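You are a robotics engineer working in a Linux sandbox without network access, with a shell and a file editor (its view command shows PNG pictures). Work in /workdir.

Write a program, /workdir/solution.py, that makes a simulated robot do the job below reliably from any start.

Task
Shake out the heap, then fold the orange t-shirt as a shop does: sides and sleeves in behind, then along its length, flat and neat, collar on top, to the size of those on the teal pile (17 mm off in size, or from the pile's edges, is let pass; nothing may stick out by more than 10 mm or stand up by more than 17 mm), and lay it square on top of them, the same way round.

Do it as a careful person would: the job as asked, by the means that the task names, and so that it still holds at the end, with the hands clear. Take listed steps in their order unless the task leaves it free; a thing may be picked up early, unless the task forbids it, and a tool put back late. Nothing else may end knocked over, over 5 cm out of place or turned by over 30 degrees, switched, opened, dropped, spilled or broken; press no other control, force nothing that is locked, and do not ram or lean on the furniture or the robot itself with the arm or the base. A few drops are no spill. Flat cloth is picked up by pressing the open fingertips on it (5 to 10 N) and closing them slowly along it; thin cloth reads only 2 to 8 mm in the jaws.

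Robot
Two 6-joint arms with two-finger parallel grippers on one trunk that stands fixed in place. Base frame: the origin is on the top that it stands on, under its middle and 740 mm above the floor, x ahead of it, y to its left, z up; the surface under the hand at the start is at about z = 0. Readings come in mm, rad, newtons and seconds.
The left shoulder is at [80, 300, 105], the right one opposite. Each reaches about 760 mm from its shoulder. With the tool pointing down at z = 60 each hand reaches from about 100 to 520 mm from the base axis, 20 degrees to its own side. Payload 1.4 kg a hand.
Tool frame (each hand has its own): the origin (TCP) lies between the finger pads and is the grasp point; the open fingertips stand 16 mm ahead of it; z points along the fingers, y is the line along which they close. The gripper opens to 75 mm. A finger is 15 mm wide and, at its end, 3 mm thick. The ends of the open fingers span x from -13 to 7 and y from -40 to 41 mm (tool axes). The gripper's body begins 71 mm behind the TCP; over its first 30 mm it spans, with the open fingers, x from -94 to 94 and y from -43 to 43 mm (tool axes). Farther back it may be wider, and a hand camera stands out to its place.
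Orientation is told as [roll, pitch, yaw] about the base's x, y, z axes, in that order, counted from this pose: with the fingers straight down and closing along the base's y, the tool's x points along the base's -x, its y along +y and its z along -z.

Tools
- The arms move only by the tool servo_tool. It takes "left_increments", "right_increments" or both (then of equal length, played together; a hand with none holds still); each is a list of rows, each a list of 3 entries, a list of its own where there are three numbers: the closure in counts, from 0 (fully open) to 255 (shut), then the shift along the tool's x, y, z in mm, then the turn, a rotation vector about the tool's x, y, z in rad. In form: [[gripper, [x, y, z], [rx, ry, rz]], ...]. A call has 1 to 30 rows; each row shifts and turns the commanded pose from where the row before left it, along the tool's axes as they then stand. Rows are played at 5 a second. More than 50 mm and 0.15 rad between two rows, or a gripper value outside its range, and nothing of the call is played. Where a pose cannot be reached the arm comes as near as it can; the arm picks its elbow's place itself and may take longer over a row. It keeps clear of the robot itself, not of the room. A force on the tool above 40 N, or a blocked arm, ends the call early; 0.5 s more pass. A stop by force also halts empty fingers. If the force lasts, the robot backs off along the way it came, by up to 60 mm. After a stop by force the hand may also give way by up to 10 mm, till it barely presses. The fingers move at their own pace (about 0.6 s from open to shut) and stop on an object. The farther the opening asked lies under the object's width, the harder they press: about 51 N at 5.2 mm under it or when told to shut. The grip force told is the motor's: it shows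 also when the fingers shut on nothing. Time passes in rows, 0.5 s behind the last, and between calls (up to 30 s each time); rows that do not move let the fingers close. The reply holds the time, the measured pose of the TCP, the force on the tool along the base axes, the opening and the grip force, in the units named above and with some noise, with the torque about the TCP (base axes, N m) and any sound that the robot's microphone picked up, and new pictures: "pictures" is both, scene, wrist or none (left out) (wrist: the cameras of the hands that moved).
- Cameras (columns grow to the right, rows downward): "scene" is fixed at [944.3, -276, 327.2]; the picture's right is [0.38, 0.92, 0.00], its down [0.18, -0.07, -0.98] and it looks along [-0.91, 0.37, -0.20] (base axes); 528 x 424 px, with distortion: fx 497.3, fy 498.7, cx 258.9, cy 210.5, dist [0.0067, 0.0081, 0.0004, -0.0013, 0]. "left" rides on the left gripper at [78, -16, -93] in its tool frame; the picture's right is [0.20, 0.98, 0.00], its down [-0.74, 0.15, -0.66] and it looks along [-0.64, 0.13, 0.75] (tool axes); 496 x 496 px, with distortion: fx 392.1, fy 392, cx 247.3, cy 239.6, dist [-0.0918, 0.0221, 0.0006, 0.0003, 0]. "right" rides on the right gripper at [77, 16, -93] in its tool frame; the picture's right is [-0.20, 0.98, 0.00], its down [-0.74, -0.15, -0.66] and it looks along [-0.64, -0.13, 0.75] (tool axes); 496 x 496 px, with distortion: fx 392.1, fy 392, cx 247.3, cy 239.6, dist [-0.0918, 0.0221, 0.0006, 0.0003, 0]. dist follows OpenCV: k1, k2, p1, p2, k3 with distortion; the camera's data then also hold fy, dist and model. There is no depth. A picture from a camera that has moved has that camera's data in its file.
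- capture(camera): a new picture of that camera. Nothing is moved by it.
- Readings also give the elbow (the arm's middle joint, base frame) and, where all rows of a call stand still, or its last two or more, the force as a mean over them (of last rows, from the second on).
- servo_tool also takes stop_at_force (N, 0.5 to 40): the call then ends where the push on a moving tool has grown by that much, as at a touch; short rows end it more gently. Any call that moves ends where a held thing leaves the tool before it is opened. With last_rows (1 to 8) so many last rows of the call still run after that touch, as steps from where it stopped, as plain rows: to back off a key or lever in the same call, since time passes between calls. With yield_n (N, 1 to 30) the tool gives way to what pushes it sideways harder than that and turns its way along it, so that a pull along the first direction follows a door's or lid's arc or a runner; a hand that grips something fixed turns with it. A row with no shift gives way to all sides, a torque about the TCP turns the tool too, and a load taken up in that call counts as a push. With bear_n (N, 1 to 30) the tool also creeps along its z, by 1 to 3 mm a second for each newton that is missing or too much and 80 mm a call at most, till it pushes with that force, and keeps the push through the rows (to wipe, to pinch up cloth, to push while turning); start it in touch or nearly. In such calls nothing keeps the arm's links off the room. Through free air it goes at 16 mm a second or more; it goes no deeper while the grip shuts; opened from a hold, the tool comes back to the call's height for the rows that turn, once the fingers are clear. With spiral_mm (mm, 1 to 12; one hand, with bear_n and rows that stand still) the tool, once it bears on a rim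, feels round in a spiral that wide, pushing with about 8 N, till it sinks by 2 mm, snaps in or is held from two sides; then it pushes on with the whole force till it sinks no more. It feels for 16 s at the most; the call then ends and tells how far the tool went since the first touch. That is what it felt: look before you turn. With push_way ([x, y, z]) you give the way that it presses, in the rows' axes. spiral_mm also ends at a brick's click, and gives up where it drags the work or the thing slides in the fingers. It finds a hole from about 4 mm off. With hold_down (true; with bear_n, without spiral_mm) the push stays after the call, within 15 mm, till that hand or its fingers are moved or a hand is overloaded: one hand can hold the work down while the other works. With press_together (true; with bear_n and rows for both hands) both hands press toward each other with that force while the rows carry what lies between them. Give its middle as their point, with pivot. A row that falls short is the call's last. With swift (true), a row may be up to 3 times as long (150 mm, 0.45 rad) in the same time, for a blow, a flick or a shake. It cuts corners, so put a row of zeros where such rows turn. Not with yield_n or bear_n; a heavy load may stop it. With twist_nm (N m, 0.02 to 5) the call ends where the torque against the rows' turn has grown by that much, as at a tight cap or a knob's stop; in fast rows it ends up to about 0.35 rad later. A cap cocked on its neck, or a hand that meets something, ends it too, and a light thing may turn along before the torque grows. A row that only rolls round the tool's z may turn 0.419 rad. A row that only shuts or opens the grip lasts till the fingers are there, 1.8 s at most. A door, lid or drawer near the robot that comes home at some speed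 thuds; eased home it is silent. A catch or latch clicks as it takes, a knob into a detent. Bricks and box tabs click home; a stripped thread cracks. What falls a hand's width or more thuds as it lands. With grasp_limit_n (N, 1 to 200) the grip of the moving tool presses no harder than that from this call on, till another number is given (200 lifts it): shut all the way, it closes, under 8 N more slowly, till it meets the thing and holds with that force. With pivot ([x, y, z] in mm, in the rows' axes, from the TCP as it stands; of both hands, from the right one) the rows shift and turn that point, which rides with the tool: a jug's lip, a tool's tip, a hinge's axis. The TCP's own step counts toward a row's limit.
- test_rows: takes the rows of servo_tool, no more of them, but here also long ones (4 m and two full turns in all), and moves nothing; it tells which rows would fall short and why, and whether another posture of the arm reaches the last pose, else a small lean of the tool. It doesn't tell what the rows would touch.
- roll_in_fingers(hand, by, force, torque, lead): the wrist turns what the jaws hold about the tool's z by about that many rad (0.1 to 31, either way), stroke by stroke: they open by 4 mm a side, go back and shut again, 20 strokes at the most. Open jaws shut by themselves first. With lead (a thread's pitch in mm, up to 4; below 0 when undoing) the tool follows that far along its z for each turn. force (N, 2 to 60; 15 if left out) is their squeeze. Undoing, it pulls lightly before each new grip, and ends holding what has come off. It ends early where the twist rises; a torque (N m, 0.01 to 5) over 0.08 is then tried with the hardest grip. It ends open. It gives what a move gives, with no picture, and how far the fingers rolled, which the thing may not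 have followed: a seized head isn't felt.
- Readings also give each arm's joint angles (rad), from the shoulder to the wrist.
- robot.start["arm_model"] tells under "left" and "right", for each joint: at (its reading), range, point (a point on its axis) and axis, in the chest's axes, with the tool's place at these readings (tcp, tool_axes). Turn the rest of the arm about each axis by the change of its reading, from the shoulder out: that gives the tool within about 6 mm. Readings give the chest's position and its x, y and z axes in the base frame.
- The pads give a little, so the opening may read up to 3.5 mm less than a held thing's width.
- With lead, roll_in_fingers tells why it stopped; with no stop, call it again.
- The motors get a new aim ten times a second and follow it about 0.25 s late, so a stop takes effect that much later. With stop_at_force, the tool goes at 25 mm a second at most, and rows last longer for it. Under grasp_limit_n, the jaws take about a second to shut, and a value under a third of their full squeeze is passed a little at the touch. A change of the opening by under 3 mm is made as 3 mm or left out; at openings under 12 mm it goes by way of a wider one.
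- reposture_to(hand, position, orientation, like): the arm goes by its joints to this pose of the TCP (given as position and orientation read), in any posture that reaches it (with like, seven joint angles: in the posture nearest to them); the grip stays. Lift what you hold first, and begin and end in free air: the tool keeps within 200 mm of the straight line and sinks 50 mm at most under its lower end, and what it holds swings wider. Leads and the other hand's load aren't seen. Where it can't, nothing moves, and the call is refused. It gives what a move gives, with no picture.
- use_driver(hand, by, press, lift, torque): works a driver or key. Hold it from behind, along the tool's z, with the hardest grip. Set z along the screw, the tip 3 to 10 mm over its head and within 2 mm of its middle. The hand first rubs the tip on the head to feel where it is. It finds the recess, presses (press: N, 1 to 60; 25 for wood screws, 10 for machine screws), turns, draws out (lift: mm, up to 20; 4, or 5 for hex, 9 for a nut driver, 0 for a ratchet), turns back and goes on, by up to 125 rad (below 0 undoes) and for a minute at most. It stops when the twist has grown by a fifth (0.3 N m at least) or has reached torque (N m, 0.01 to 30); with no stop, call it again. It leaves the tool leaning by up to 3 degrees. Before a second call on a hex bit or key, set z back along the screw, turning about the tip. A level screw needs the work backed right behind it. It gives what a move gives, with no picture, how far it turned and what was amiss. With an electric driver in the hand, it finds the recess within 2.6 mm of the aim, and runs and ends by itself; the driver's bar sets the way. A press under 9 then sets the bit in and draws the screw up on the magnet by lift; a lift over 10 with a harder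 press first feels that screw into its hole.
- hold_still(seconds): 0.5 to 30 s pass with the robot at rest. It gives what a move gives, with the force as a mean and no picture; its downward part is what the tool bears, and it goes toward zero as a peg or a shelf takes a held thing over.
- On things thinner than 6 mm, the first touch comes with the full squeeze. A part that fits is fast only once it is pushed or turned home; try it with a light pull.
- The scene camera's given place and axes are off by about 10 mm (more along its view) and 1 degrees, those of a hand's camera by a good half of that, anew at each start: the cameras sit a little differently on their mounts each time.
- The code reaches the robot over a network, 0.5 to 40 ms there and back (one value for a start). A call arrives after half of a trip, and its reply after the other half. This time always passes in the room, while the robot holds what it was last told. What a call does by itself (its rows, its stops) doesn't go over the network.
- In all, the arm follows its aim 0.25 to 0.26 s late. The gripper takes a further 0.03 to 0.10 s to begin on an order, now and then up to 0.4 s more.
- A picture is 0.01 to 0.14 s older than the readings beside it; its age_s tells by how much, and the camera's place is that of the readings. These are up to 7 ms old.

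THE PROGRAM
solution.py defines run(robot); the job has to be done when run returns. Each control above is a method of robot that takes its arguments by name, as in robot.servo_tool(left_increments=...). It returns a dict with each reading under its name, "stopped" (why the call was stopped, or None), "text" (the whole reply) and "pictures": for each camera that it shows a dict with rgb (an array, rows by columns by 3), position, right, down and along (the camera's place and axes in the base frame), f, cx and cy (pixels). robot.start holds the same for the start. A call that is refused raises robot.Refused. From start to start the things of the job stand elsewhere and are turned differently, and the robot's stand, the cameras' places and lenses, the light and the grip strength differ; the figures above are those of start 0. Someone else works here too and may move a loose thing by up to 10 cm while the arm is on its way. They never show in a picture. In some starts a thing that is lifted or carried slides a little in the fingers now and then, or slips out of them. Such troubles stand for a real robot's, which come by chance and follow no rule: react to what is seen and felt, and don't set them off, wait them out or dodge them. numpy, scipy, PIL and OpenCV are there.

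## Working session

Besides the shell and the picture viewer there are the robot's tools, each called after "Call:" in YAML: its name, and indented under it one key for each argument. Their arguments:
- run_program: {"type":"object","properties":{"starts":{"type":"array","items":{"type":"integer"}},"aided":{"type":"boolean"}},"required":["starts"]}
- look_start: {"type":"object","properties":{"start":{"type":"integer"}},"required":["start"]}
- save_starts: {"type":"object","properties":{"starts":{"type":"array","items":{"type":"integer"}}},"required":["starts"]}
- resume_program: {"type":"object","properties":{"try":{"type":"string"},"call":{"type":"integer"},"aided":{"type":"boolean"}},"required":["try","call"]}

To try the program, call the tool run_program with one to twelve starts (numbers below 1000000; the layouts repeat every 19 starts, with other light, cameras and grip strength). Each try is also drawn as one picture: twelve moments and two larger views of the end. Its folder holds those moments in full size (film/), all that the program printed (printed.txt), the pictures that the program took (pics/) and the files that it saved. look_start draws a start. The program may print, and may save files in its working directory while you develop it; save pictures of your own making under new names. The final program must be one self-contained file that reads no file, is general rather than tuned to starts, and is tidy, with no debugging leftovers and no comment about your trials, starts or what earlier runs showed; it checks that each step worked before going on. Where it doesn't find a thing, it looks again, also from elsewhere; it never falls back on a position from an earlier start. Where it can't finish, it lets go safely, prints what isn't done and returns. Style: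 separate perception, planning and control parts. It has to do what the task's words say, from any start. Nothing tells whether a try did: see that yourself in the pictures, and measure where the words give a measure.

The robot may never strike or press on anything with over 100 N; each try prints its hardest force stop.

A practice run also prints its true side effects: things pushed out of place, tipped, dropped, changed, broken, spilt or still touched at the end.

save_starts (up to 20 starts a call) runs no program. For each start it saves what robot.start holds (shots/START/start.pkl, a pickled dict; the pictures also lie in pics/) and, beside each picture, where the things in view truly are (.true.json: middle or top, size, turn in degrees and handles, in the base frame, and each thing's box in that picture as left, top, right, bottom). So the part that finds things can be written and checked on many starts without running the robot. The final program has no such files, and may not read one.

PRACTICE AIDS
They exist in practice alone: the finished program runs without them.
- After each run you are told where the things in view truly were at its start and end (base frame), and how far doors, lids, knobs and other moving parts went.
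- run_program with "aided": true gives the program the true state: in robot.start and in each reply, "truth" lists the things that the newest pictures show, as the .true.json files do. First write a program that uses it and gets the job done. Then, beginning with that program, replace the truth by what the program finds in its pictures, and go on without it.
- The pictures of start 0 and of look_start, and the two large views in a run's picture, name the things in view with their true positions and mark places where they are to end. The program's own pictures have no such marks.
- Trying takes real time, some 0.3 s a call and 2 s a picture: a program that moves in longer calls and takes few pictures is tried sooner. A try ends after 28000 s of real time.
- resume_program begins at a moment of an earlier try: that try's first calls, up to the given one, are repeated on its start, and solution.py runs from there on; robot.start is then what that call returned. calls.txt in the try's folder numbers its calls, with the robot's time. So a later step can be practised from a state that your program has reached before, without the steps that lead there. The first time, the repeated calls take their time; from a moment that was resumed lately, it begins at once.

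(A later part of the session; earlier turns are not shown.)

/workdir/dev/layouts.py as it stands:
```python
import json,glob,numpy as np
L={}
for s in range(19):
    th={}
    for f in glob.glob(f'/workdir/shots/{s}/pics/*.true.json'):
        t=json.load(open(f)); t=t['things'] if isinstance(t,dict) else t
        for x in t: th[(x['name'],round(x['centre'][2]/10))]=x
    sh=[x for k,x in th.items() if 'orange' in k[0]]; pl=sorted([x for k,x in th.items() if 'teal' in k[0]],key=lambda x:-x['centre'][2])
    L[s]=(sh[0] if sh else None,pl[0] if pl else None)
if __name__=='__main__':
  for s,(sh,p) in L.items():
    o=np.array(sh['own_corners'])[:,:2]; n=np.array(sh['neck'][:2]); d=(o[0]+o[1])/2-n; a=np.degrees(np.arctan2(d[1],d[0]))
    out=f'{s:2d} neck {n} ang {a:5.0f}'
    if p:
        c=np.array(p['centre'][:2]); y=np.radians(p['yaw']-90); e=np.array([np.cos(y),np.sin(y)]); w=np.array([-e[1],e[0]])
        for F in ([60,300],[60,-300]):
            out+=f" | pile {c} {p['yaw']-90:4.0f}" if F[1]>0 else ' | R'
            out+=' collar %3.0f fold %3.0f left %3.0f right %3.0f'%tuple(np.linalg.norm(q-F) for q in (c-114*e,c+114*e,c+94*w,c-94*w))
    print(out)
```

```bash
cd /workdir && cat src/b_percept.py; python3 dev/layouts.py
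```

```text
# ---------------------------------------------------------------- perception

# Half of the garment's pattern in its own frame, from the hem's corner to the back of the neck.
PATTERN = np.array([[434.5, 166.5], [168, 166.5], [186, 204], [97, 261], [84, 252],
                    [33, 162], [-5, 67.5], [-16.5, 54.5], [-5.5, 33]])
FOLDED_HALF = np.vstack([[[434.5, 90], [4, 90]], PATTERN[-3:]])
CLOTH_Z, PILE_TOP = 3.0, 42.0
SEEN_TIPS = np.array([[3.5, -40.5, 18.0], [3.5, 40.5, 18.0]])    # the open tips' corners, tool axes
HIDDEN, TABLE, ORANGE, TEAL = range(4)


def shirt_outline(folded=()):
    """The shirt's outline with these of its sides (1 toward +v, -1 toward -v) folded in."""
    plus, minus = (FOLDED_HALF if side in folded else PATTERN for side in (1, -1))
    return np.vstack([plus, [[0, 0]], minus[::-1] * [1, -1]])


OUTLINE = shirt_outline()


def grown(mask, pixels):
    return cv2.dilate(mask.astype(np.uint8), np.ones((2 * pixels + 1,) * 2, np.uint8)) > 0


def cleaned(mask, pixels):
    return cv2.morphologyEx(mask.astype(np.uint8), cv2.MORPH_OPEN, np.ones((pixels, pixels), np.uint8)) > 0


def largest_patch(mask):
    """The largest patch of a mask, its holes filled."""
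    contours, _ = cv2.findContours(np.uint8(cleaned(mask, 3)), cv2.RETR_EXTERNAL, cv2.CHAIN_APPROX_NONE)
    patch = np.zeros(mask.shape, np.uint8)
    if contours:
        cv2.drawContours(patch, [max(contours, key=cv2.contourArea)], -1, 1, -1)
    return patch > 0


def classify(rgb):
    """Label each pixel by its colour; the robot's dark parts hide what lies behind them."""
    image = cv2.GaussianBlur(rgb.astype(np.float32), (0, 0), 0.8)
    red, green, blue = np.moveaxis(image, 2, 0)
    total = image.sum(2) + 15
    orange = cleaned(((red - blue) / total > 0.24) & (red > 55), 3)
    teal = cleaned((np.minimum(green, blue + 6) - red) / total > 0.12, 3)
    dark = cleaned((image.max(2) < 75) & ~orange & ~teal, 5)
    labels = np.full(red.shape, TABLE, np.uint8)
    labels[dark] = HIDDEN
    labels[teal] = TEAL
    labels[orange] = ORANGE
    return labels


class View:
    """One picture, and the way between its pixels and the room."""

    def __init__(self, picture, arm=None, q=None):
        self.rgb, self.arm = picture["rgb"], arm
        self.lens = np.array([[picture["f"], 0, picture["cx"]], [0, picture["fy"], picture["cy"]], [0, 0, 1]])
        self.distortion = np.array(picture["dist"], float)
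        axes = np.c_[picture["right"], picture["down"], picture["along"]]
        self.given = np.array(picture["position"], float), Rotation.from_matrix(axes).as_matrix()
        self.posture = arm.posture(q) if arm else None
        self.labels = classify(self.rgb)

    def on_mount(self, errors):
        place, axes = self.given
        return place + axes @ errors[6:9], axes @ turn(errors[9:12])

    def camera(self, errors=None):
        """The camera's place and axes, with the arm's errors taken out."""
        if self.arm is None:
            return self.given
        errors = self.arm.errors if errors is None else errors
        rotation, shift = self.arm.correction(self.posture, errors)
        place, axes = self.on_mount(errors)
        return rotation @ place + shift, rotation @ axes

    def rays(self, pixels):
        flat = cv2.undistortPoints(np.float64(pixels).reshape(-1, 1, 2), self.lens, self.distortion)
        return np.c_[flat.reshape(-1, 2), np.ones(len(pixels))]

    def ground(self, pixels, z):
        place, axes = self.camera()
        rays = self.rays(pixels) @ axes.T
        return place[:2] + rays[:, :2] * (z - place[2]) / np.minimum(rays[:, 2:], -0.02)

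    def pixels(self, points):
        """Where points of the room show; those out of the lens's field fall far outside."""
        place, axes = self.camera()
        local = (points - place) @ axes
        flat = local[..., :2] / np.maximum(local[..., 2:], 1.0)
        square = np.minimum((flat * flat).sum(-1, keepdims=True), 1.5)
        flat = flat * (1 + self.distortion[0] * square + self.distortion[1] * square * square)
        flat[local[..., 2] < 1] = -9
        return np.float32(np.clip(flat, -9, 9) * self.lens[[0, 1], [0, 1]] + self.lens[:2, 2])

    def sample(self, image, points, smooth=False):
        return cv2.remap(image, self.pixels(points), None, cv2.INTER_LINEAR if smooth else cv2.INTER_NEAREST)

    def hide_links(self, joints, radius=60.0):
        """Blank what a chain of links may cover, but for cloth that plainly shows there."""
        place, axes = self.camera()
        points = np.vstack([np.linspace(a, b, 12) for a, b in zip(joints, joints[1:])])
        cover = np.zeros_like(self.labels)
        for pixel, depth in zip(self.pixels(points), (points - place) @ axes[:, 2]):
            if depth > 40:
                cv2.circle(cover, (int(pixel[0]), int(pixel[1])), int(self.lens[0, 0] * radius / depth), 1, -1)
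        self.labels[(cover > 0) & (self.labels == TABLE)] = HIDDEN

    def outline(self, label, step=4, beside=(TABLE,)):
        """Pixels on the edge of a thing, where only the given things lie beside it."""
        unsure = grown(~np.isin(self.labels, (label, *beside)), 6)
        unsure[:3] = unsure[-3:] = unsure[:, :3] = unsure[:, -3:] = True
        contours, _ = cv2.findContours(np.uint8(self.labels == label), cv2.RETR_EXTERNAL, cv2.CHAIN_APPROX_NONE)
        pixels = np.vstack([np.zeros((0, 2), int)] + [c[::step, 0] for c in contours if cv2.contourArea(c) > 600])
        return pixels[~unsure[pixels[:, 1], pixels[:, 0]]]


def find_fingers(views):
    """The open gripper's mask in a hand's pictures: it is dark in all of them. Also its two tips."""
    bright = np.percentile([cv2.GaussianBlur(v.rgb, (0, 0), 1).max(2) for v in views], 85, axis=0)
    count, parts, stats, _ = cv2.connectedComponentsWithStats(np.uint8(bright < 0.6 * np.median(bright[:130])))
    low = stats[:, cv2.CC_STAT_TOP] + stats[:, cv2.CC_STAT_HEIGHT] > 0.85 * len(bright)
    mask = np.isin(parts, [k for k in range(1, count) if low[k] and stats[k, cv2.CC_STAT_AREA] > 3000])
    tips = []
    for first, last in ((60, 250), (280, 440)):
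        rows, columns = np.nonzero(mask[:, first:last])
        if len(rows) == 0:
            return mask, None
        tips.append([first + columns[rows <= rows.min() + 3].mean(), rows.min()])
    return mask, np.array(tips)


class TopView:
    """The table seen from above, put together from several views for a plane at height z."""

    def __init__(self, views, frame, u_range, v_range, z, cell=2.0):
        self.frame, self.cell = frame, cell
        self.u, self.v = np.arange(*u_range, cell), np.arange(*v_range, cell)
        self.uv = np.stack(np.meshgrid(self.u, self.v, indexing="ij"), -1)
        points = np.dstack([frame.world(self.uv), np.full(self.uv.shape[:2], z)])
        votes = np.zeros((4, *self.uv.shape[:2]))
        colour = np.zeros(points.shape)
        for view in views:
            labels = view.sample(view.labels, points)
            ray = points - view.camera()[0]
            weight = (labels != HIDDEN) * (ray[..., 2] ** 2 / (ray * ray).sum(2)) ** 8
            colour += weight[..., None] * view.sample(view.rgb, points, smooth=True)
            for label in (TABLE, ORANGE, TEAL):
                votes[label] += weight * (labels == label)
        self.labels = votes.argmax(0)
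        self.rgb = np.uint8(colour / np.maximum(votes.sum(0), 1e-30)[..., None])

    def blob(self, label):
        return largest_patch(self.labels == label)


def footprint(views, frame, label, heights, reach=(200, 180), cell=1.5):
    """The points of the frame that a thing covers: at one of these heights, no view sees past it there."""
    uv = np.stack(np.meshgrid(*(np.arange(-half, half, cell) for half in reach), indexing="ij"), -1)
    covered = np.zeros(uv.shape[:2], bool)
    for z in heights:
        points = np.dstack([frame.world(uv), np.full(covered.shape, z)])
        labels = np.array([view.sample(view.labels, points) for view in views])
        covered |= (labels == label).any(0) & ((labels == label) | (labels == HIDDEN)).all(0)
    return uv[largest_patch(covered)]


def height_map(views, frame, heights, reach=(125, 105), cell=1.5):
    """Points on the orange cloth's top, as (u, v, z): at each, the height at which the views' grain agrees best."""
    def blurred(image, pixels):
        return cv2.GaussianBlur(image, (0, 0), pixels)

    uv = np.stack(np.meshgrid(*(np.arange(-half, half, cell) for half in reach), indexing="ij"), -1)
    masks, grains, scores = [np.float32(view.labels == ORANGE) for view in views], [], []
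    for view, mask in zip(views, masks):
        shade = np.log(view.rgb[..., :2].sum(2, dtype=np.float32) + 10) * mask
        fine, coarse = (blurred(shade, pixels) / (blurred(mask, pixels) + 1e-6) for pixels in (0.9, 5))
        grains.append(fine - coarse)
    for z in heights:
        points = np.dstack([frame.world(uv), np.full(uv.shape[:2], z)])
        samples = [(view.sample(grain, points, smooth=True), view.sample(mask, points))
                   for view, grain, mask in zip(views, grains, masks)]
        score, weight = 0.0, 0.3
        for (first, in_first), (second, in_second) in itertools.combinations(samples, 2):
            both, joint, one, two = (blurred(in_first * in_second * image, 7 / cell)
                                     for image in (1, first * second, first * first, second * second))
            score, weight = score + both * joint / np.sqrt(one * two + 1e-12), weight + both
        scores.append(score / weight)
    sure = cleaned(np.max(scores, 0) > 0.35, 5)
    return np.dstack([uv, cv2.medianBlur(np.float32(heights[np.argmax(scores, 0)]), 5)])[sure]


def peaks(points, lowest, apart):
    """The highest of the points, each so far from those before it, down to this height."""
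    found = []
    while len(points) and points[:, 2].max() > lowest:
        found.append(points[points[:, 2].argmax()])
        points = points[np.linalg.norm(points[:, :2] - found[-1][:2], axis=1) > apart]
    return np.reshape(found, (-1, 3))


def whole_table(views, z):
    return TopView(views, Frame(np.zeros(2), 0.0), (-50, 900), (-850, 850), z, cell=5.0)


def match_outline(top, outline, angles):
    """The frame in which an outline best covers the orange; the share of the orange that agrees, and of the outline."""
    blob = top.blob(ORANGE)
    if blob.sum() * top.cell ** 2 < 10000:
        return None, 0.0, 0.0
    score = np.float32(blob) - np.float32((top.labels != HIDDEN) & ~blob)
    half = int(330 / top.cell)
    score = np.pad(score, half)
    middle, best = (outline.min(0) + outline.max(0)) / 2, (-np.inf, None, 0)
    for angle in angles:
        shape, turned = np.zeros((2 * half + 1,) * 2, np.float32), Frame(np.zeros(2), angle)
        corners = turned.world(outline - middle) / top.cell + half
        cv2.fillPoly(shape, [np.int32(np.round(corners[:, ::-1]))], 1.0)
        _, value, _, (column, row) = cv2.minMaxLoc(cv2.matchTemplate(score, shape, cv2.TM_CCORR))
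        if value > best[0]:
            best = value, Frame(top.frame.world(top.uv[row, column]) - turned.world(middle), angle), shape.sum()
    return best[1], best[0] / blob.sum(), best[0] / best[2]


def slopes(function, values, indices=None):
    """Jacobian by small steps."""
    base = function(values)
    result = np.zeros((len(base), len(values)))
    for k in range(len(values)) if indices is None else indices:
        result[:, k] = (function(values + 1e-5 * (np.arange(len(values)) == k)) - base) / 1e-5
    return base, result


def calibrate(arms, views, tips, shirt):
    """Fit both arms' errors and the shirt's frame so that all views show the flat shirt's pattern.

    The fingertips in the pictures tie each camera to its hand, and the hands are true at their
    start pose. In each view the joints may stand a little off, by their play.
    Returns the shirt's frame and the median misfit in mm.
    """
    edges = [(hand, view, view.outline(ORANGE)) for hand in HANDS for view in views if view.arm is arms[hand]]
    edges = [(hand, view, view.rays(pixels)) for hand, view, pixels in edges if len(pixels) > 10]
    size, plays = len(Arm.SPREAD), slice(2 * len(Arm.SPREAD), -3)
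    span = {hand: slice(k * size, (k + 1) * size) for k, hand in enumerate(HANDS)}
    spread = np.r_[Arm.SPREAD, Arm.SPREAD, np.zeros(6 * len(edges)), 100, 100, 1]
    state = usual = np.r_[Arm.USUAL, Arm.USUAL, np.zeros(6 * len(edges)), shirt.origin, shirt.angle]
    misfit = [np.array([np.inf])]
    for round_ in range(14 if edges else 0):
        play = state[plays].reshape(-1, 6)
        spread[plays] = np.repeat(np.sqrt(Arm.PLAY ** 2 + 0.5 * (play ** 2).mean(1)), 6)
        normal, gradient = np.diag(spread ** -2.0), (state - usual) / spread ** 2
        shirt, misfit = Frame(state[-3:-1], state[-1]), []

        def add(hand, residual, by_errors, weight=1.0, by_shirt=0.0, view_number=None):
            jacobian = np.zeros((len(residual), len(state)))
            jacobian[:, span[hand]], jacobian[:, -3:] = by_errors, by_shirt
            if view_number is not None:
                jacobian[:, plays][:, 6 * view_number:][:, :6] = by_errors[:, :6]
            normal[:] += (jacobian.T * weight) @ jacobian
            gradient[:] += jacobian.T @ (weight * residual)

        for number, (hand, view, rays) in enumerate(edges):
            errors = state[span[hand]] + np.r_[play[number], np.zeros(size - 6)]
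            place, axes = view.camera(errors)

            def twist(other_errors):
                moved, turned = view.camera(other_errors)
                return np.r_[(turned @ axes.T)[[2, 0, 1], [1, 2, 0]], moved]

            rays = rays @ axes.T
            depth = (CLOTH_Z - place[2]) / np.minimum(rays[:, 2], -0.05)
            reach = rays * depth[:, None]
            uv = shirt.local(reach + place)
            residual, outward, distance = nearest_edge(uv, OUTLINE)
            across = outward @ shirt.axes
            pull = np.c_[across, -(across * rays[:, :2]).sum(1) / np.minimum(rays[:, 2], -0.05)]
            noise = np.hypot(0.7, depth / view.lens[0, 0] * np.linalg.norm(pull, axis=1))
            weight = min(1, 25 / len(rays)) / (noise ** 2 + (distance / max(1.5, 20 * 0.6 ** round_)) ** 2)
            add(hand, residual, np.c_[cross(reach, pull), pull] @ slopes(twist, errors)[1], weight,
                np.c_[-across, outward[:, 0] * uv[:, 1] - outward[:, 1] * uv[:, 0]], number)
            misfit.append(distance)
        for hand, arm in arms.items():
            view = next(v for v in views if v.arm is arm)
            tcp, tool, _, _ = arm.chain(view.posture[0])

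            def tip_misfit(errors):
                place, axes = view.on_mount(errors)
                local = (SEEN_TIPS @ tool.T + tcp - place) @ axes
                return (local / local[:, 2:] - view.rays(tips[hand]))[:, :2].ravel() * view.lens[0, 0] / 2

            def start_misfit(errors):
                rotation, shift = arm.correction(arm.posture(arm.home), errors)
                return (rotation @ arm.tcp + shift - arm.tcp) / 2

            add(hand, *slopes(start_misfit, state[span[hand]]))
            if tips[hand] is not None:
                add(hand, *slopes(tip_misfit, state[span[hand]], range(6, 12)))
        state = state - np.linalg.solve(normal, gradient)
    for hand in HANDS:
        arms[hand].errors = state[span[hand]]
    return Frame(state[-3:-1], state[-1]), float(np.median(np.concatenate(misfit)))


def find_part(views, frame, anchor, radius, search, swing, z=CLOTH_Z, cell=2.0):
    """The frame in which the pattern round the anchor fits what shows near there, and the share that agrees."""
    around = Frame(frame.world(anchor), frame.angle)
    half, wide = int(radius / cell), int(search / cell)
    span = (-(half + wide) * cell, (half + wide + 0.5) * cell)
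    top = TopView(views, around, span, span, z, cell)
    seen = np.float32(top.labels == ORANGE) - np.float32(np.isin(top.labels, (TABLE, TEAL)))
    offsets = top.uv[wide:-wide, wide:-wide]
    away = np.linalg.norm(top.uv[half:-half, half:-half], axis=2) / search
    best = -np.inf, frame, 0.0
    for angle in np.linspace(-swing, swing, 2 * int(swing / 0.04) + 1):
        corners = Frame(np.zeros(2), angle).world(OUTLINE - anchor) / cell + half
        inside = np.zeros(offsets.shape[:2], np.uint8)
        cv2.fillPoly(inside, [np.int32(np.round(corners[:, ::-1] * 16))], 1, shift=4)
        depth = cell * (cv2.distanceTransform(inside, cv2.DIST_L2, 3) + cv2.distanceTransform(1 - inside, cv2.DIST_L2, 3))
        shape = np.float32((2.0 * inside - 1) * np.exp(-depth / 12) * (np.linalg.norm(offsets, axis=2) < radius))
        agree = cv2.matchTemplate(seen, shape, cv2.TM_CCORR)
        known = cv2.matchTemplate(np.abs(seen), np.abs(shape), cv2.TM_CCORR)
        score = (agree / np.abs(shape).sum() - 4 * (known - agree) / np.abs(shape).sum()
                 - 0.04 * away ** 2 - 0.02 * (angle / swing) ** 2)
        row, column = np.unravel_index(score.argmax(), score.shape)
        if score[row, column] > best[0]:
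            turned = Frame(np.zeros(2), frame.angle + angle)
            place = around.world(top.uv[row + half, column + half]) - turned.world(anchor)
            best = score[row, column], Frame(place, turned.angle), agree[row, column] / np.abs(shape).sum()
    return best[1:]


def edge_points(views, z, label=ORANGE):
    """Where a thing's outline lies in the room, if it is at height z."""
    outlines = [(view, view.outline(label, 3)) for view in views]
    return np.vstack([np.zeros((0, 2))] + [view.ground(pixels, z) for view, pixels in outlines if len(pixels)])


def refit(views, frame, folded=()):
    """Fit the shirt's frame closely to its outline; the folded sides, which lie less exactly, count little."""
    points, outline = edge_points(views, CLOTH_Z), shirt_outline(folded)
    for scale in (20, 12, 8, 5, 3, 2, 2):
        uv = frame.local(points)
        residual, outward, distance = nearest_edge(uv, outline)
        loose = (np.abs(uv[:, 1]) > 58) & np.isin(np.sign(uv[:, 1]), folded)
        weight = np.where(loose, 0.03 / (1 + (distance / 15) ** 2) ** 2, 1 / (1 + (distance / scale) ** 2) ** 2)
        slope = np.c_[outward, outward[:, 1] * uv[:, 0] - outward[:, 0] * uv[:, 1]]
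        step = np.linalg.solve((slope.T * weight) @ slope + np.diag([1, 1, 1e4]), slope.T @ (weight * residual))
        frame = frame.at(step[:2], step[2])
    return frame


def cloth_points(views, frame, z):
    """The points about a frame that the orange cloth covers, if its edges are at height z."""
    top = TopView(views, frame, (-300, 520), (-300, 300), z)
    return frame.world(top.uv[top.blob(ORANGE)])


def side_edges(points, frame, stations):
    """How far the points reach toward -v and +v at each of these values of u."""
    uv = frame.local(points)
    cuts = [uv[np.abs(uv[:, 0] - u) < 5, 1] for u in stations]
    return np.array([[cut.min(), cut.max()] if len(cut) else [0.0, 0.0] for cut in cuts])


def fit_piece(points, angle):
    """The rectangle, at about this angle, whose sides follow those of the points and whose ends bound them."""
    frame = Frame(points.mean(0), angle)
    for _ in range(3):
        first, last = np.percentile(frame.local(points)[:, 0], [0.1, 99.5])
        stations = first + (last - first) * np.linspace(0.14, 0.88, 15)
        edges = side_edges(points, frame, stations)
        slope, offset = np.polyfit(stations - (first + last) / 2, edges.mean(1), 1)
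        frame = frame.at([(first + last) / 2, offset], np.arctan(slope))
    return Piece(frame, last - first, float(np.median(edges[:, 1] - edges[:, 0])))


def rough_pile(views):
    """Where the teal pile about lies, with its long axis; which end has the collars is left open."""
    top = whole_table(views, PILE_TOP - 10)
    points = np.float32(top.uv[top.blob(TEAL)])
    if len(points) * top.cell ** 2 < 10000:
        return None
    centre, size, degrees = cv2.minAreaRect(points)
    return Frame(np.array(centre), np.radians(degrees + 90 * (size[1] > size[0])))


def fit_pile(views, frame):
    """The pile's top shirt, from views over its corners. Its collar end is hollow between the neck's points."""
    points = frame.world(footprint(views, frame, TEAL, np.arange(PILE_TOP - 14, PILE_TOP, 4)))
    if len(points) < 5000:
        return None
    pile = min((fit_piece(points, frame.angle + angle) for angle in (0, np.pi / 2)), key=lambda piece: piece.width)
    uv = pile.frame.local(points)
    middle, flanks = uv[np.abs(uv[:, 1]) < 20, 0], uv[np.abs(np.abs(uv[:, 1]) - 52) < 12, 0]
    collar_ahead = flanks.max() - middle.max() > middle.min() - flanks.min()
    return replace(pile, frame=Frame(pile.frame.origin, wrap(pile.frame.angle + np.pi * collar_ahead)))
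 0 neck [88. 53.] ang   -12 | pile [335. 462.]  -14 collar 251 fold 408 left 391 right 262 | R collar 807 fold 830 left 904 right 717
 1 neck [ 99. -95.] ang     3 | pile [360. 358.]  -18 collar 213 fold 409 left 361 right 273 | R collar 719 fold 745 left 817 right 630
 2 neck [ 85. -32.] ang     2 | pile [337. 416.]  -14 collar 220 fold 398 left 364 right 255 | R collar 762 fold 790 left 861 right 675
 3 neck [ 256. -502.] ang    45 | pile [250.  57.]   42 collar 336 fold 321 left 215 right 402 | R collar 300 fold 513 left 445 right 383
 4 neck [ 88. -35.] ang     1 | pile [257. 483.]  -19 collar 238 fold 338 left 355 right 191 | R collar 825 fold 806 left 901 right 714
 5 neck [74.  0.] ang     2 | pile [352. 366.]    2 collar 189 fold 412 left 330 right 297 | R collar 686 fold 783 left 813 right 644
 6 neck [ 94. -74.] ang     0 | pile [396. 424.]   -1 collar 255 fold 466 left 402 right 336 | R collar 759 fold 851 left 885 right 713
 7 neck [73. 37.] ang    -5 | pile [357. 452.]  -11 collar 254 fold 429 left 399 right 285 | R collar 796 fold 837 left 901 right 716
 8 neck [98. 29.] ang    -9 | pile [388. 449.]  -24 collar 297 fold 444 left 435 right 297 | R collar 826 fold 825 left 912 right 724
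 9 neck [75. 24.] ang    -4 | pile [272. 439.]   35 collar 140 fold 367 left 268 right 273 | R collar 684 fold 860 left 831 right 713
10 neck [  95. -104.] ang     9 | pile [302. 387.]  -27 collar 197 fold 345 left 332 right 199 | R collar 752 fold 722 left 822 right 635
11 neck [ 98. -86.] ang    -0 | pile [375. 354.]   20 collar 208 fold 432 left 317 right 349 | R collar 649 fold 811 left 794 right 664
12 neck [92. 14.] ang    -6 | pile [400. 511.]  -17 collar 336 fold 483 left 475 right 335 | R collar 875 fold 898 left 973 right 786
13 neck [102. -46.] ang    -5 | pile [292. 377.]  -12 collar 157 fold 348 left 303 right 213 | R collar 711 fold 738 left 809 right 622
14 neck [ 131. -165.] ang     3 | pile [386. 287.]    8 collar 215 fold 439 left 323 right 355 | R collar 610 fold 746 left 749 right 599
15 neck [ 83. -57.] ang     4 | pile [339. 419.]   32 collar 192 fold 416 left 303 right 331 | R collar 683 fold 865 left 831 right 719
16 neck [ 354. -511.] ang    58 | pile [219.  76.]   60 collar 338 fold 250 left 193 right 362 | R collar 295 fold 522 left 430 right 407
17 neck [79. -3.] ang     1 | pile [344. 417.]  -18 collar 232 fold 401 left 375 right 256 | R collar 772 fold 787 left 865 right 677
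18 neck [ 343. -491.] ang    55 | pile [215.  96.]   41 collar 287 fold 273 left 163 right 350 | R collar 329 fold 529 left 476 right 391
```

```bash
cd /workdir && ls runs | tail -20; cat dev/v.py; cat dev/hv.py; cat dev/r.sh; python3 dev/v.py 033; ls runs/033* | head -60
```

```text
031_start14
031_start16
031_start17
031_start6
032_start14
032_start16
032_start19
032_start6
033_start11
033_start12
033_start14
033_start15
033_start16
033_start18
033_start3
033_start4
033_start6
033_start7
033_start8
033_start9
import sys,glob
from PIL import Image,ImageDraw
# per run: last strip, first packet, last packet, final
runs=[d for a in sys.argv[1:] for d in sorted(glob.glob(f'/workdir/runs/{a}*'))]
H=330; W=Image.new('RGB',(4*340-60,H*len(runs)))
for r,d in enumerate(runs):
    sh=sorted(glob.glob(d+'/v*_shirt.png')); pk=sorted(glob.glob(d+'/v*_packet.png')); fi=sorted(glob.glob(d+'/v*_final.png'))
    x=0
    for k,f in enumerate([sh[-1:] ,pk[:1],pk[-1:],fi[-1:]]):
        w=280 if k==0 else 340
        if f:
            im=Image.open(f[0]).convert('RGB')
            im=im.crop((150,20,450,520)).resize((198,H),Image.LANCZOS) if k==0 else im.crop((20,35,320,325)).resize((340,H),Image.LANCZOS)
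            ImageDraw.Draw(im).text((3,3),d.split('/')[-1]+' '+f[0].split('/')[-1][:4],fill=(255,255,0)); W.paste(im,(x,r*H))
        x+=200 if k==0 else 340
W=W.crop((0,0,1220,W.height))
if len(runs)>4:
    h=H*((len(runs)+1)//2); V=Image.new('RGB',(2440,h)); V.paste(W.crop((0,0,1220,h)),(0,0)); V.paste(W.crop((0,h,1220,2*h)),(1220,0)); W=V.resize((1952,int(h*.8)),Image.LANCZOS)
W.save('/workdir/tmp.png')
import sys,glob
from PIL import Image,ImageDraw
runs=[d for a in sys.argv[1:] for d in sorted(glob.glob(f'/workdir/runs/{a}*')) if glob.glob(d+'/h*.png')]
n=min(len(runs),8); rows=(len(runs)+n-1)//n
W=Image.new('RGB',(230*n,780*rows))
for k,d in enumerate(runs):
    f=sorted(glob.glob(d+'/h*.png')); x,y=230*(k%n),780*(k//n)
    W.paste(Image.open(f[0]),(x,y)); W.paste(Image.open(f[-1]).crop((0,0,230,260)),(x,y+520))
    D=ImageDraw.Draw(W); D.text((x+3,y+3),d.split('/')[-1],fill=(255,255,0))
    for yy in (y,y+520): D.rectangle((x+115-94,yy+130-114,x+115+94,yy+130+114),outline=(0,0,255))
W.save('/workdir/tmp.png')
#!/bin/bash
# usage: dev/r.sh RUN [pattern to drop]
for d in /workdir/runs/$1_start*; do echo "=== $d"; grep ^R $d/log.txt | grep -vE "== step|${2:-zzzz}" | sed 's/np.float64//g; s/^R //' | cut -c1-260; done; date
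runs/033_start11:
calls.txt
film
film.png
final.pkl
h136.pkl
h136.png
h144.pkl
h144.png
h152.pkl
h152.png
h160.pkl
h160.png
log.txt
pics
pile.pkl
printed.txt
solution.py
state1.pkl
state2.pkl
state3.pkl
state4.pkl
state5.pkl
state6.pkl
state7.pkl
v038_shirt.png
v050_shirt.png
v087_shirt.png
v100_packet.png
v111_packet.png
v120_packet.png
v161_final.png
v_pile.png

runs/033_start12:
calls.txt
film
film.png
final.pkl
h096.pkl
h096.png
h104.pkl
h104.png
h112.pkl
h112.png
h120.pkl
h120.png
log.txt
pics
pile.pkl
printed.txt
solution.py
state1.pkl
state2.pkl
state3.pkl
state4.pkl
state5.pkl
state6.pkl
state7.pkl
v010_shirt.png
```

View /workdir/tmp.png

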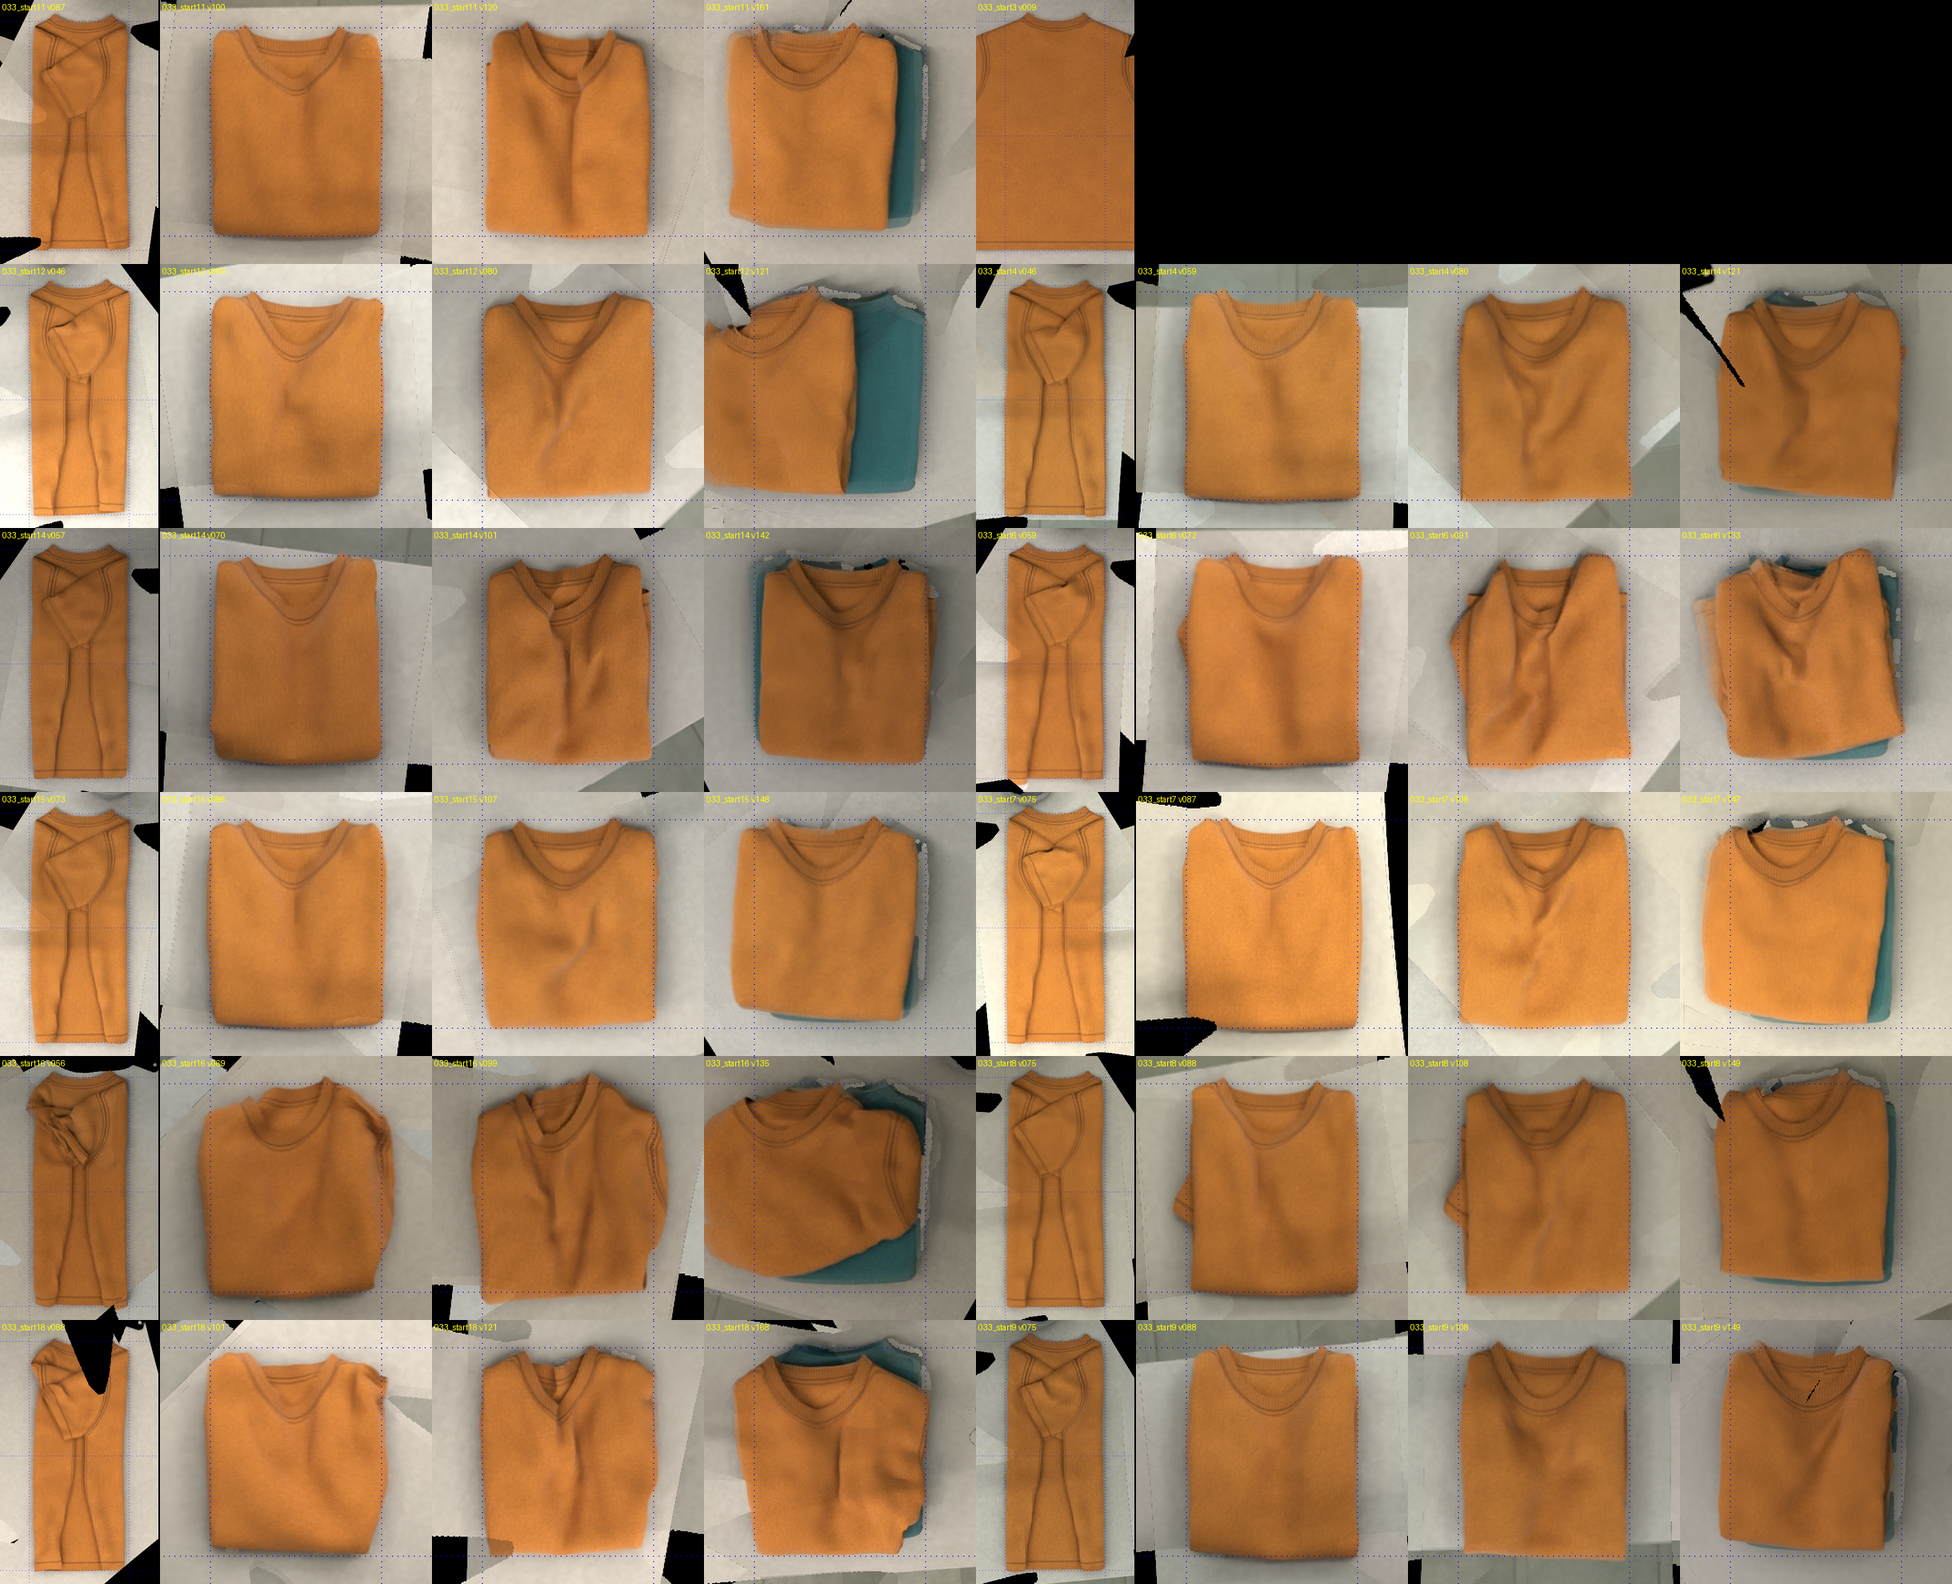

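```bash
cd /workdir && for d in runs/033_start*; do echo "== $d"; grep -E "^R (slide|packet|  scoop|  nip|strip)" $d/log.txt | sed 's/np.float64//g' | cut -c1-200; grep "packet own" $d/log.txt | sed 's/.*neck/neck/' ; done
```

```text
== runs/033_start11
R slide 38 (317,-87,-0.01) -> (317,-47,-0.01) {'left': ([177.0, 126.0], (1.6)), 'right': ([-142.0, 126.0], (1.6))}
R strip (309,-55,-0.03) 434x176
R   nip 92 True [2.8, 2.5]
R packet 100 (437,-61,3.13) 226x186
R slide 100 (437,-61,3.13) -> (407,-61,0.06) {'right': ([0.0, 0.0], (0.5))}
R packet 111 (403,-57,0.19) 229x178
R packet 120 (403,-56,0.19) 228x178
R   scoop 125 True [8.4, 8.1] {'left': (0.20000000000000007), 'right': (0.4)}
neck [-104.   -4.] top 41.0 open 0.27
neck [-103.    4.] top 43.0 open 0.27
neck [-103.    4.] top 43.0 open 0.27
== runs/033_start12
R strip (297,-10,-0.18) 434x188
R   nip 51 True [3.1, 3.2]
R packet 59 (417,-30,2.96) 218x187
R slide 59 (417,-30,2.96) -> (387,60,5.75) {'right': ([0.0, 0.0], (1.6))}
R packet 71 (396,43,5.53) 218x184
R packet 80 (397,44,5.53) 218x184
R   scoop 85 True [4.1, 7.8] {'left': (0.8000000000000002), 'right': (1.1102230246251565e-16)}
neck [-104.    4.] top 46.0 open 0.27
neck [-101.    3.] top 43.0 open 0.27
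neck [-100.    2.] top 43.0 open 0.27
== runs/033_start14
R slide 10 (349,-157,0.05) -> (329,4,0.15) {'left': ([177.0, 126.0], (1.6)), 'right': ([-142.0, 126.0], (1.6))}
R strip (328,-3,0.13) 432x176
R   nip 62 True [3.3, 3.6]
R packet 70 (452,13,3.26) 223x180
R slide 70 (452,13,3.26) -> (422,-47,6.05) {'left': ([0.0, 0.0], (2.6))}
R packet 82 (444,-41,5.45) 225x176
R slide 82 (444,-41,5.45) -> (444,-41,5.87) {'right': ([0.0, 0.0], (1.0))}
R packet 92 (444,-46,5.74) 221x178
R packet 101 (443,-45,5.74) 222x179
R   scoop 106 True [8.2, 7.3] {'left': (0.20000000000000007), 'right': (1.1102230246251565e-16)}
neck [-106.   -3.] top 42.0 open 0.27
neck [-100.  -11.] top 44.0 open 0.27
neck [-103.   -7.] top 44.0 open 0.27
neck [-101.   -7.] top 44.0 open 0.27
== runs/033_start15
R strip (293,-42,0.04) 435x178
R   nip 78 True [3.1, 2.7]
R packet 86 (420,-40,3.20) 221x194
R slide 86 (420,-40,3.20) -> (390,50,6.22) {'right': ([0.0, 0.0], (1.0))}
R packet 98 (397,37,6.02) 222x194
R packet 107 (397,38,6.03) 222x194
R   scoop 112 True [4.3, 8.2] {'left': (0.20000000000000007), 'right': (0.20000000000000007)}
neck [-103.   -1.] top 43.0 open 0.28
neck [-103.   -0.] top 43.0 open 0.28
neck [-103.   -1.] top 43.0 open 0.28
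== runs/033_start16
R strip (464,-323,0.96) 432x184
R slide 41 (464,-323,0.96) -> (364,-248,0.51) {'right': ([-88.0, 52.0], 0.0)}
R strip (378,-262,0.47) 428x184
R slide 48 (378,-262,0.47) -> (328,-262,0.32) {'right': ([-131.0, 0.0], 0.0)}
R strip (349,-260,0.37) 436x184
R   nip 61 True [3.3, 2.1]
R packet 69 (472,-215,3.45) 234x208
R slide 69 (472,-215,3.45) -> (412,-215,6.20) {'right': ([0.0, 0.0], (2.6))}
R packet 80 (419,-212,6.02) 238x205
R packet 89 (420,-213,6.01) 241x206
R slide 89 (420,-213,6.01) -> (420,-213,5.98) {'right': ([0.0, 0.0], (2.1))}
R packet 99 (419,-212,6.01) 238x207
R   scoop 104 True [4.8, 7.2] {'left': (-0.19999999999999996), 'right': (0.20000000000000007)}
neck [-111.  -15.] top 49.0 open 0.3
neck [-111.  -14.] top 49.0 open 0.3
neck [-111.  -15.] top 49.0 open 0.3
neck [-111.  -17.] top 48.0 open 0.3
== runs/033_start18
R strip (459,-315,0.95) 433x182
R slide 65 (459,-315,0.95) -> (359,-240,0.50) {'right': ([-88.0, 51.0], 0.0)}
R strip (378,-261,0.51) 431x140
R slide 72 (378,-261,0.51) -> (353,-236,0.36) {'right': ([-88.0, 30.0], 0.0)}
R strip (359,-237,0.32) 433x186
R slide 80 (359,-237,0.32) -> (359,-262,0.32) {'right': ([0.0, -53.0], 0.0)}
R strip (356,-244,0.29) 428x178
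R   nip 93 True [3.0, 2.4]
R packet 101 (473,-211,3.39) 215x196
R slide 101 (473,-211,3.39) -> (413,-211,6.20) {'right': ([0.0, 0.0], (2.6))}
R packet 112 (414,-223,5.87) 221x189
R packet 121 (414,-221,5.88) 220x189
R   scoop 126 True [5.1, 7.0] {'left': (0.4), 'right': (1.1102230246251565e-16)}
neck [-97. -11.] top 46.0 open 0.27
neck [-93. -14.] top 46.0 open 0.26
neck [-93. -14.] top 46.0 open 0.26
== runs/033_start3
== runs/033_start4
R strip (298,-32,0.01) 436x176
R   nip 51 True [3.2, 4.1]
R packet 59 (426,-28,3.14) 226x188
R slide 59 (426,-28,3.14) -> (396,32,5.74) {'right': ([0.0, 0.0], (1.6))}
R packet 71 (401,38,5.53) 226x186
R packet 80 (401,38,5.54) 226x186
R   scoop 85 True [7.0, 7.5] {'left': (0.8000000000000002), 'right': (-0.39999999999999997)}
neck [-107.   -1.] top 45.0 open 0.29
neck [-101.   -9.] top 46.0 open 0.29
neck [-102.   -8.] top 46.0 open 0.29
== runs/033_start6
R slide 10 (311,-73,0.00) -> (311,-33,0.00) {'left': ([177.0, 126.0], (1.6)), 'right': ([-142.0, 126.0], (1.6))}
R strip (303,-34,-0.03) 437x182
R   nip 64 True [2.8, 3.4]
R packet 72 (429,-33,3.13) 227x186
R slide 72 (429,-33,3.13) -> (399,27,5.74) {'left': ([0.0, 0.0], (2.1))}
R packet 82 (402,27,5.37) 229x177
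R packet 91 (400,27,5.36) 231x178
R   scoop 96 True [6.7, 7.8] {'left': (0.6000000000000002), 'right': (0.20000000000000007)}
neck [-106.   12.] top 48.0 open 0.28
neck [-99.   4.] top 49.0 open 0.27
neck [-99.   4.] top 49.0 open 0.27
== runs/033_start7
R strip (281,18,-0.11) 437x180
R   nip 80 True [3.1, 2.7]
R packet 87 (408,1,3.07) 228x194
R slide 87 (408,1,3.07) -> (378,31,5.74) {'left': ([0.0, 0.0], (2.1))}
R packet 97 (380,30,5.59) 222x188
R packet 106 (380,31,5.59) 222x186
R   scoop 111 True [5.1, 8.2] {'left': (0.8000000000000002), 'right': (1.1102230246251565e-16)}
neck [-103.    0.] top 42.0 open 0.28
neck [-102.   -5.] top 38.0 open 0.28
neck [-102.   -5.] top 38.0 open 0.28
== runs/033_start8
R strip (304,-7,-0.19) 438x176
R   nip 80 True [3.9, 3.5]
R packet 88 (432,-35,2.98) 231x183
R slide 88 (432,-35,2.98) -> (402,-5,5.75) {'right': ([0.0, 0.0], (1.6))}
R packet 99 (404,-6,5.60) 228x184
R packet 108 (404,-5,5.59) 230x184
R   scoop 113 True [7.4, 7.1] {'left': (0.8000000000000002), 'right': (1.1102230246251565e-16)}
neck [-106.   -3.] top 37.0 open 0.29
neck [-108.   -5.] top 35.0 open 0.29
neck [-107.   -6.] top 35.0 open 0.29
== runs/033_start9
R strip (284,6,-0.10) 438x178
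R   nip 80 True [2.8, 3.7]
R packet 88 (413,-3,3.04) 230x184
R slide 88 (413,-3,3.04) -> (413,-3,6.40) {'right': ([0.0, 0.0], (0.5))}
R packet 99 (423,-12,6.25) 228x179
R packet 108 (423,-12,6.25) 229x180
R   scoop 113 True [8.2, 7.4] {'left': (0.20000000000000007), 'right': (0.4)}
neck [-106.    0.] top 45.0 open 0.28
neck [-106.    1.] top 43.0 open 0.27
neck [-106.    1.] top 43.0 open 0.27
```

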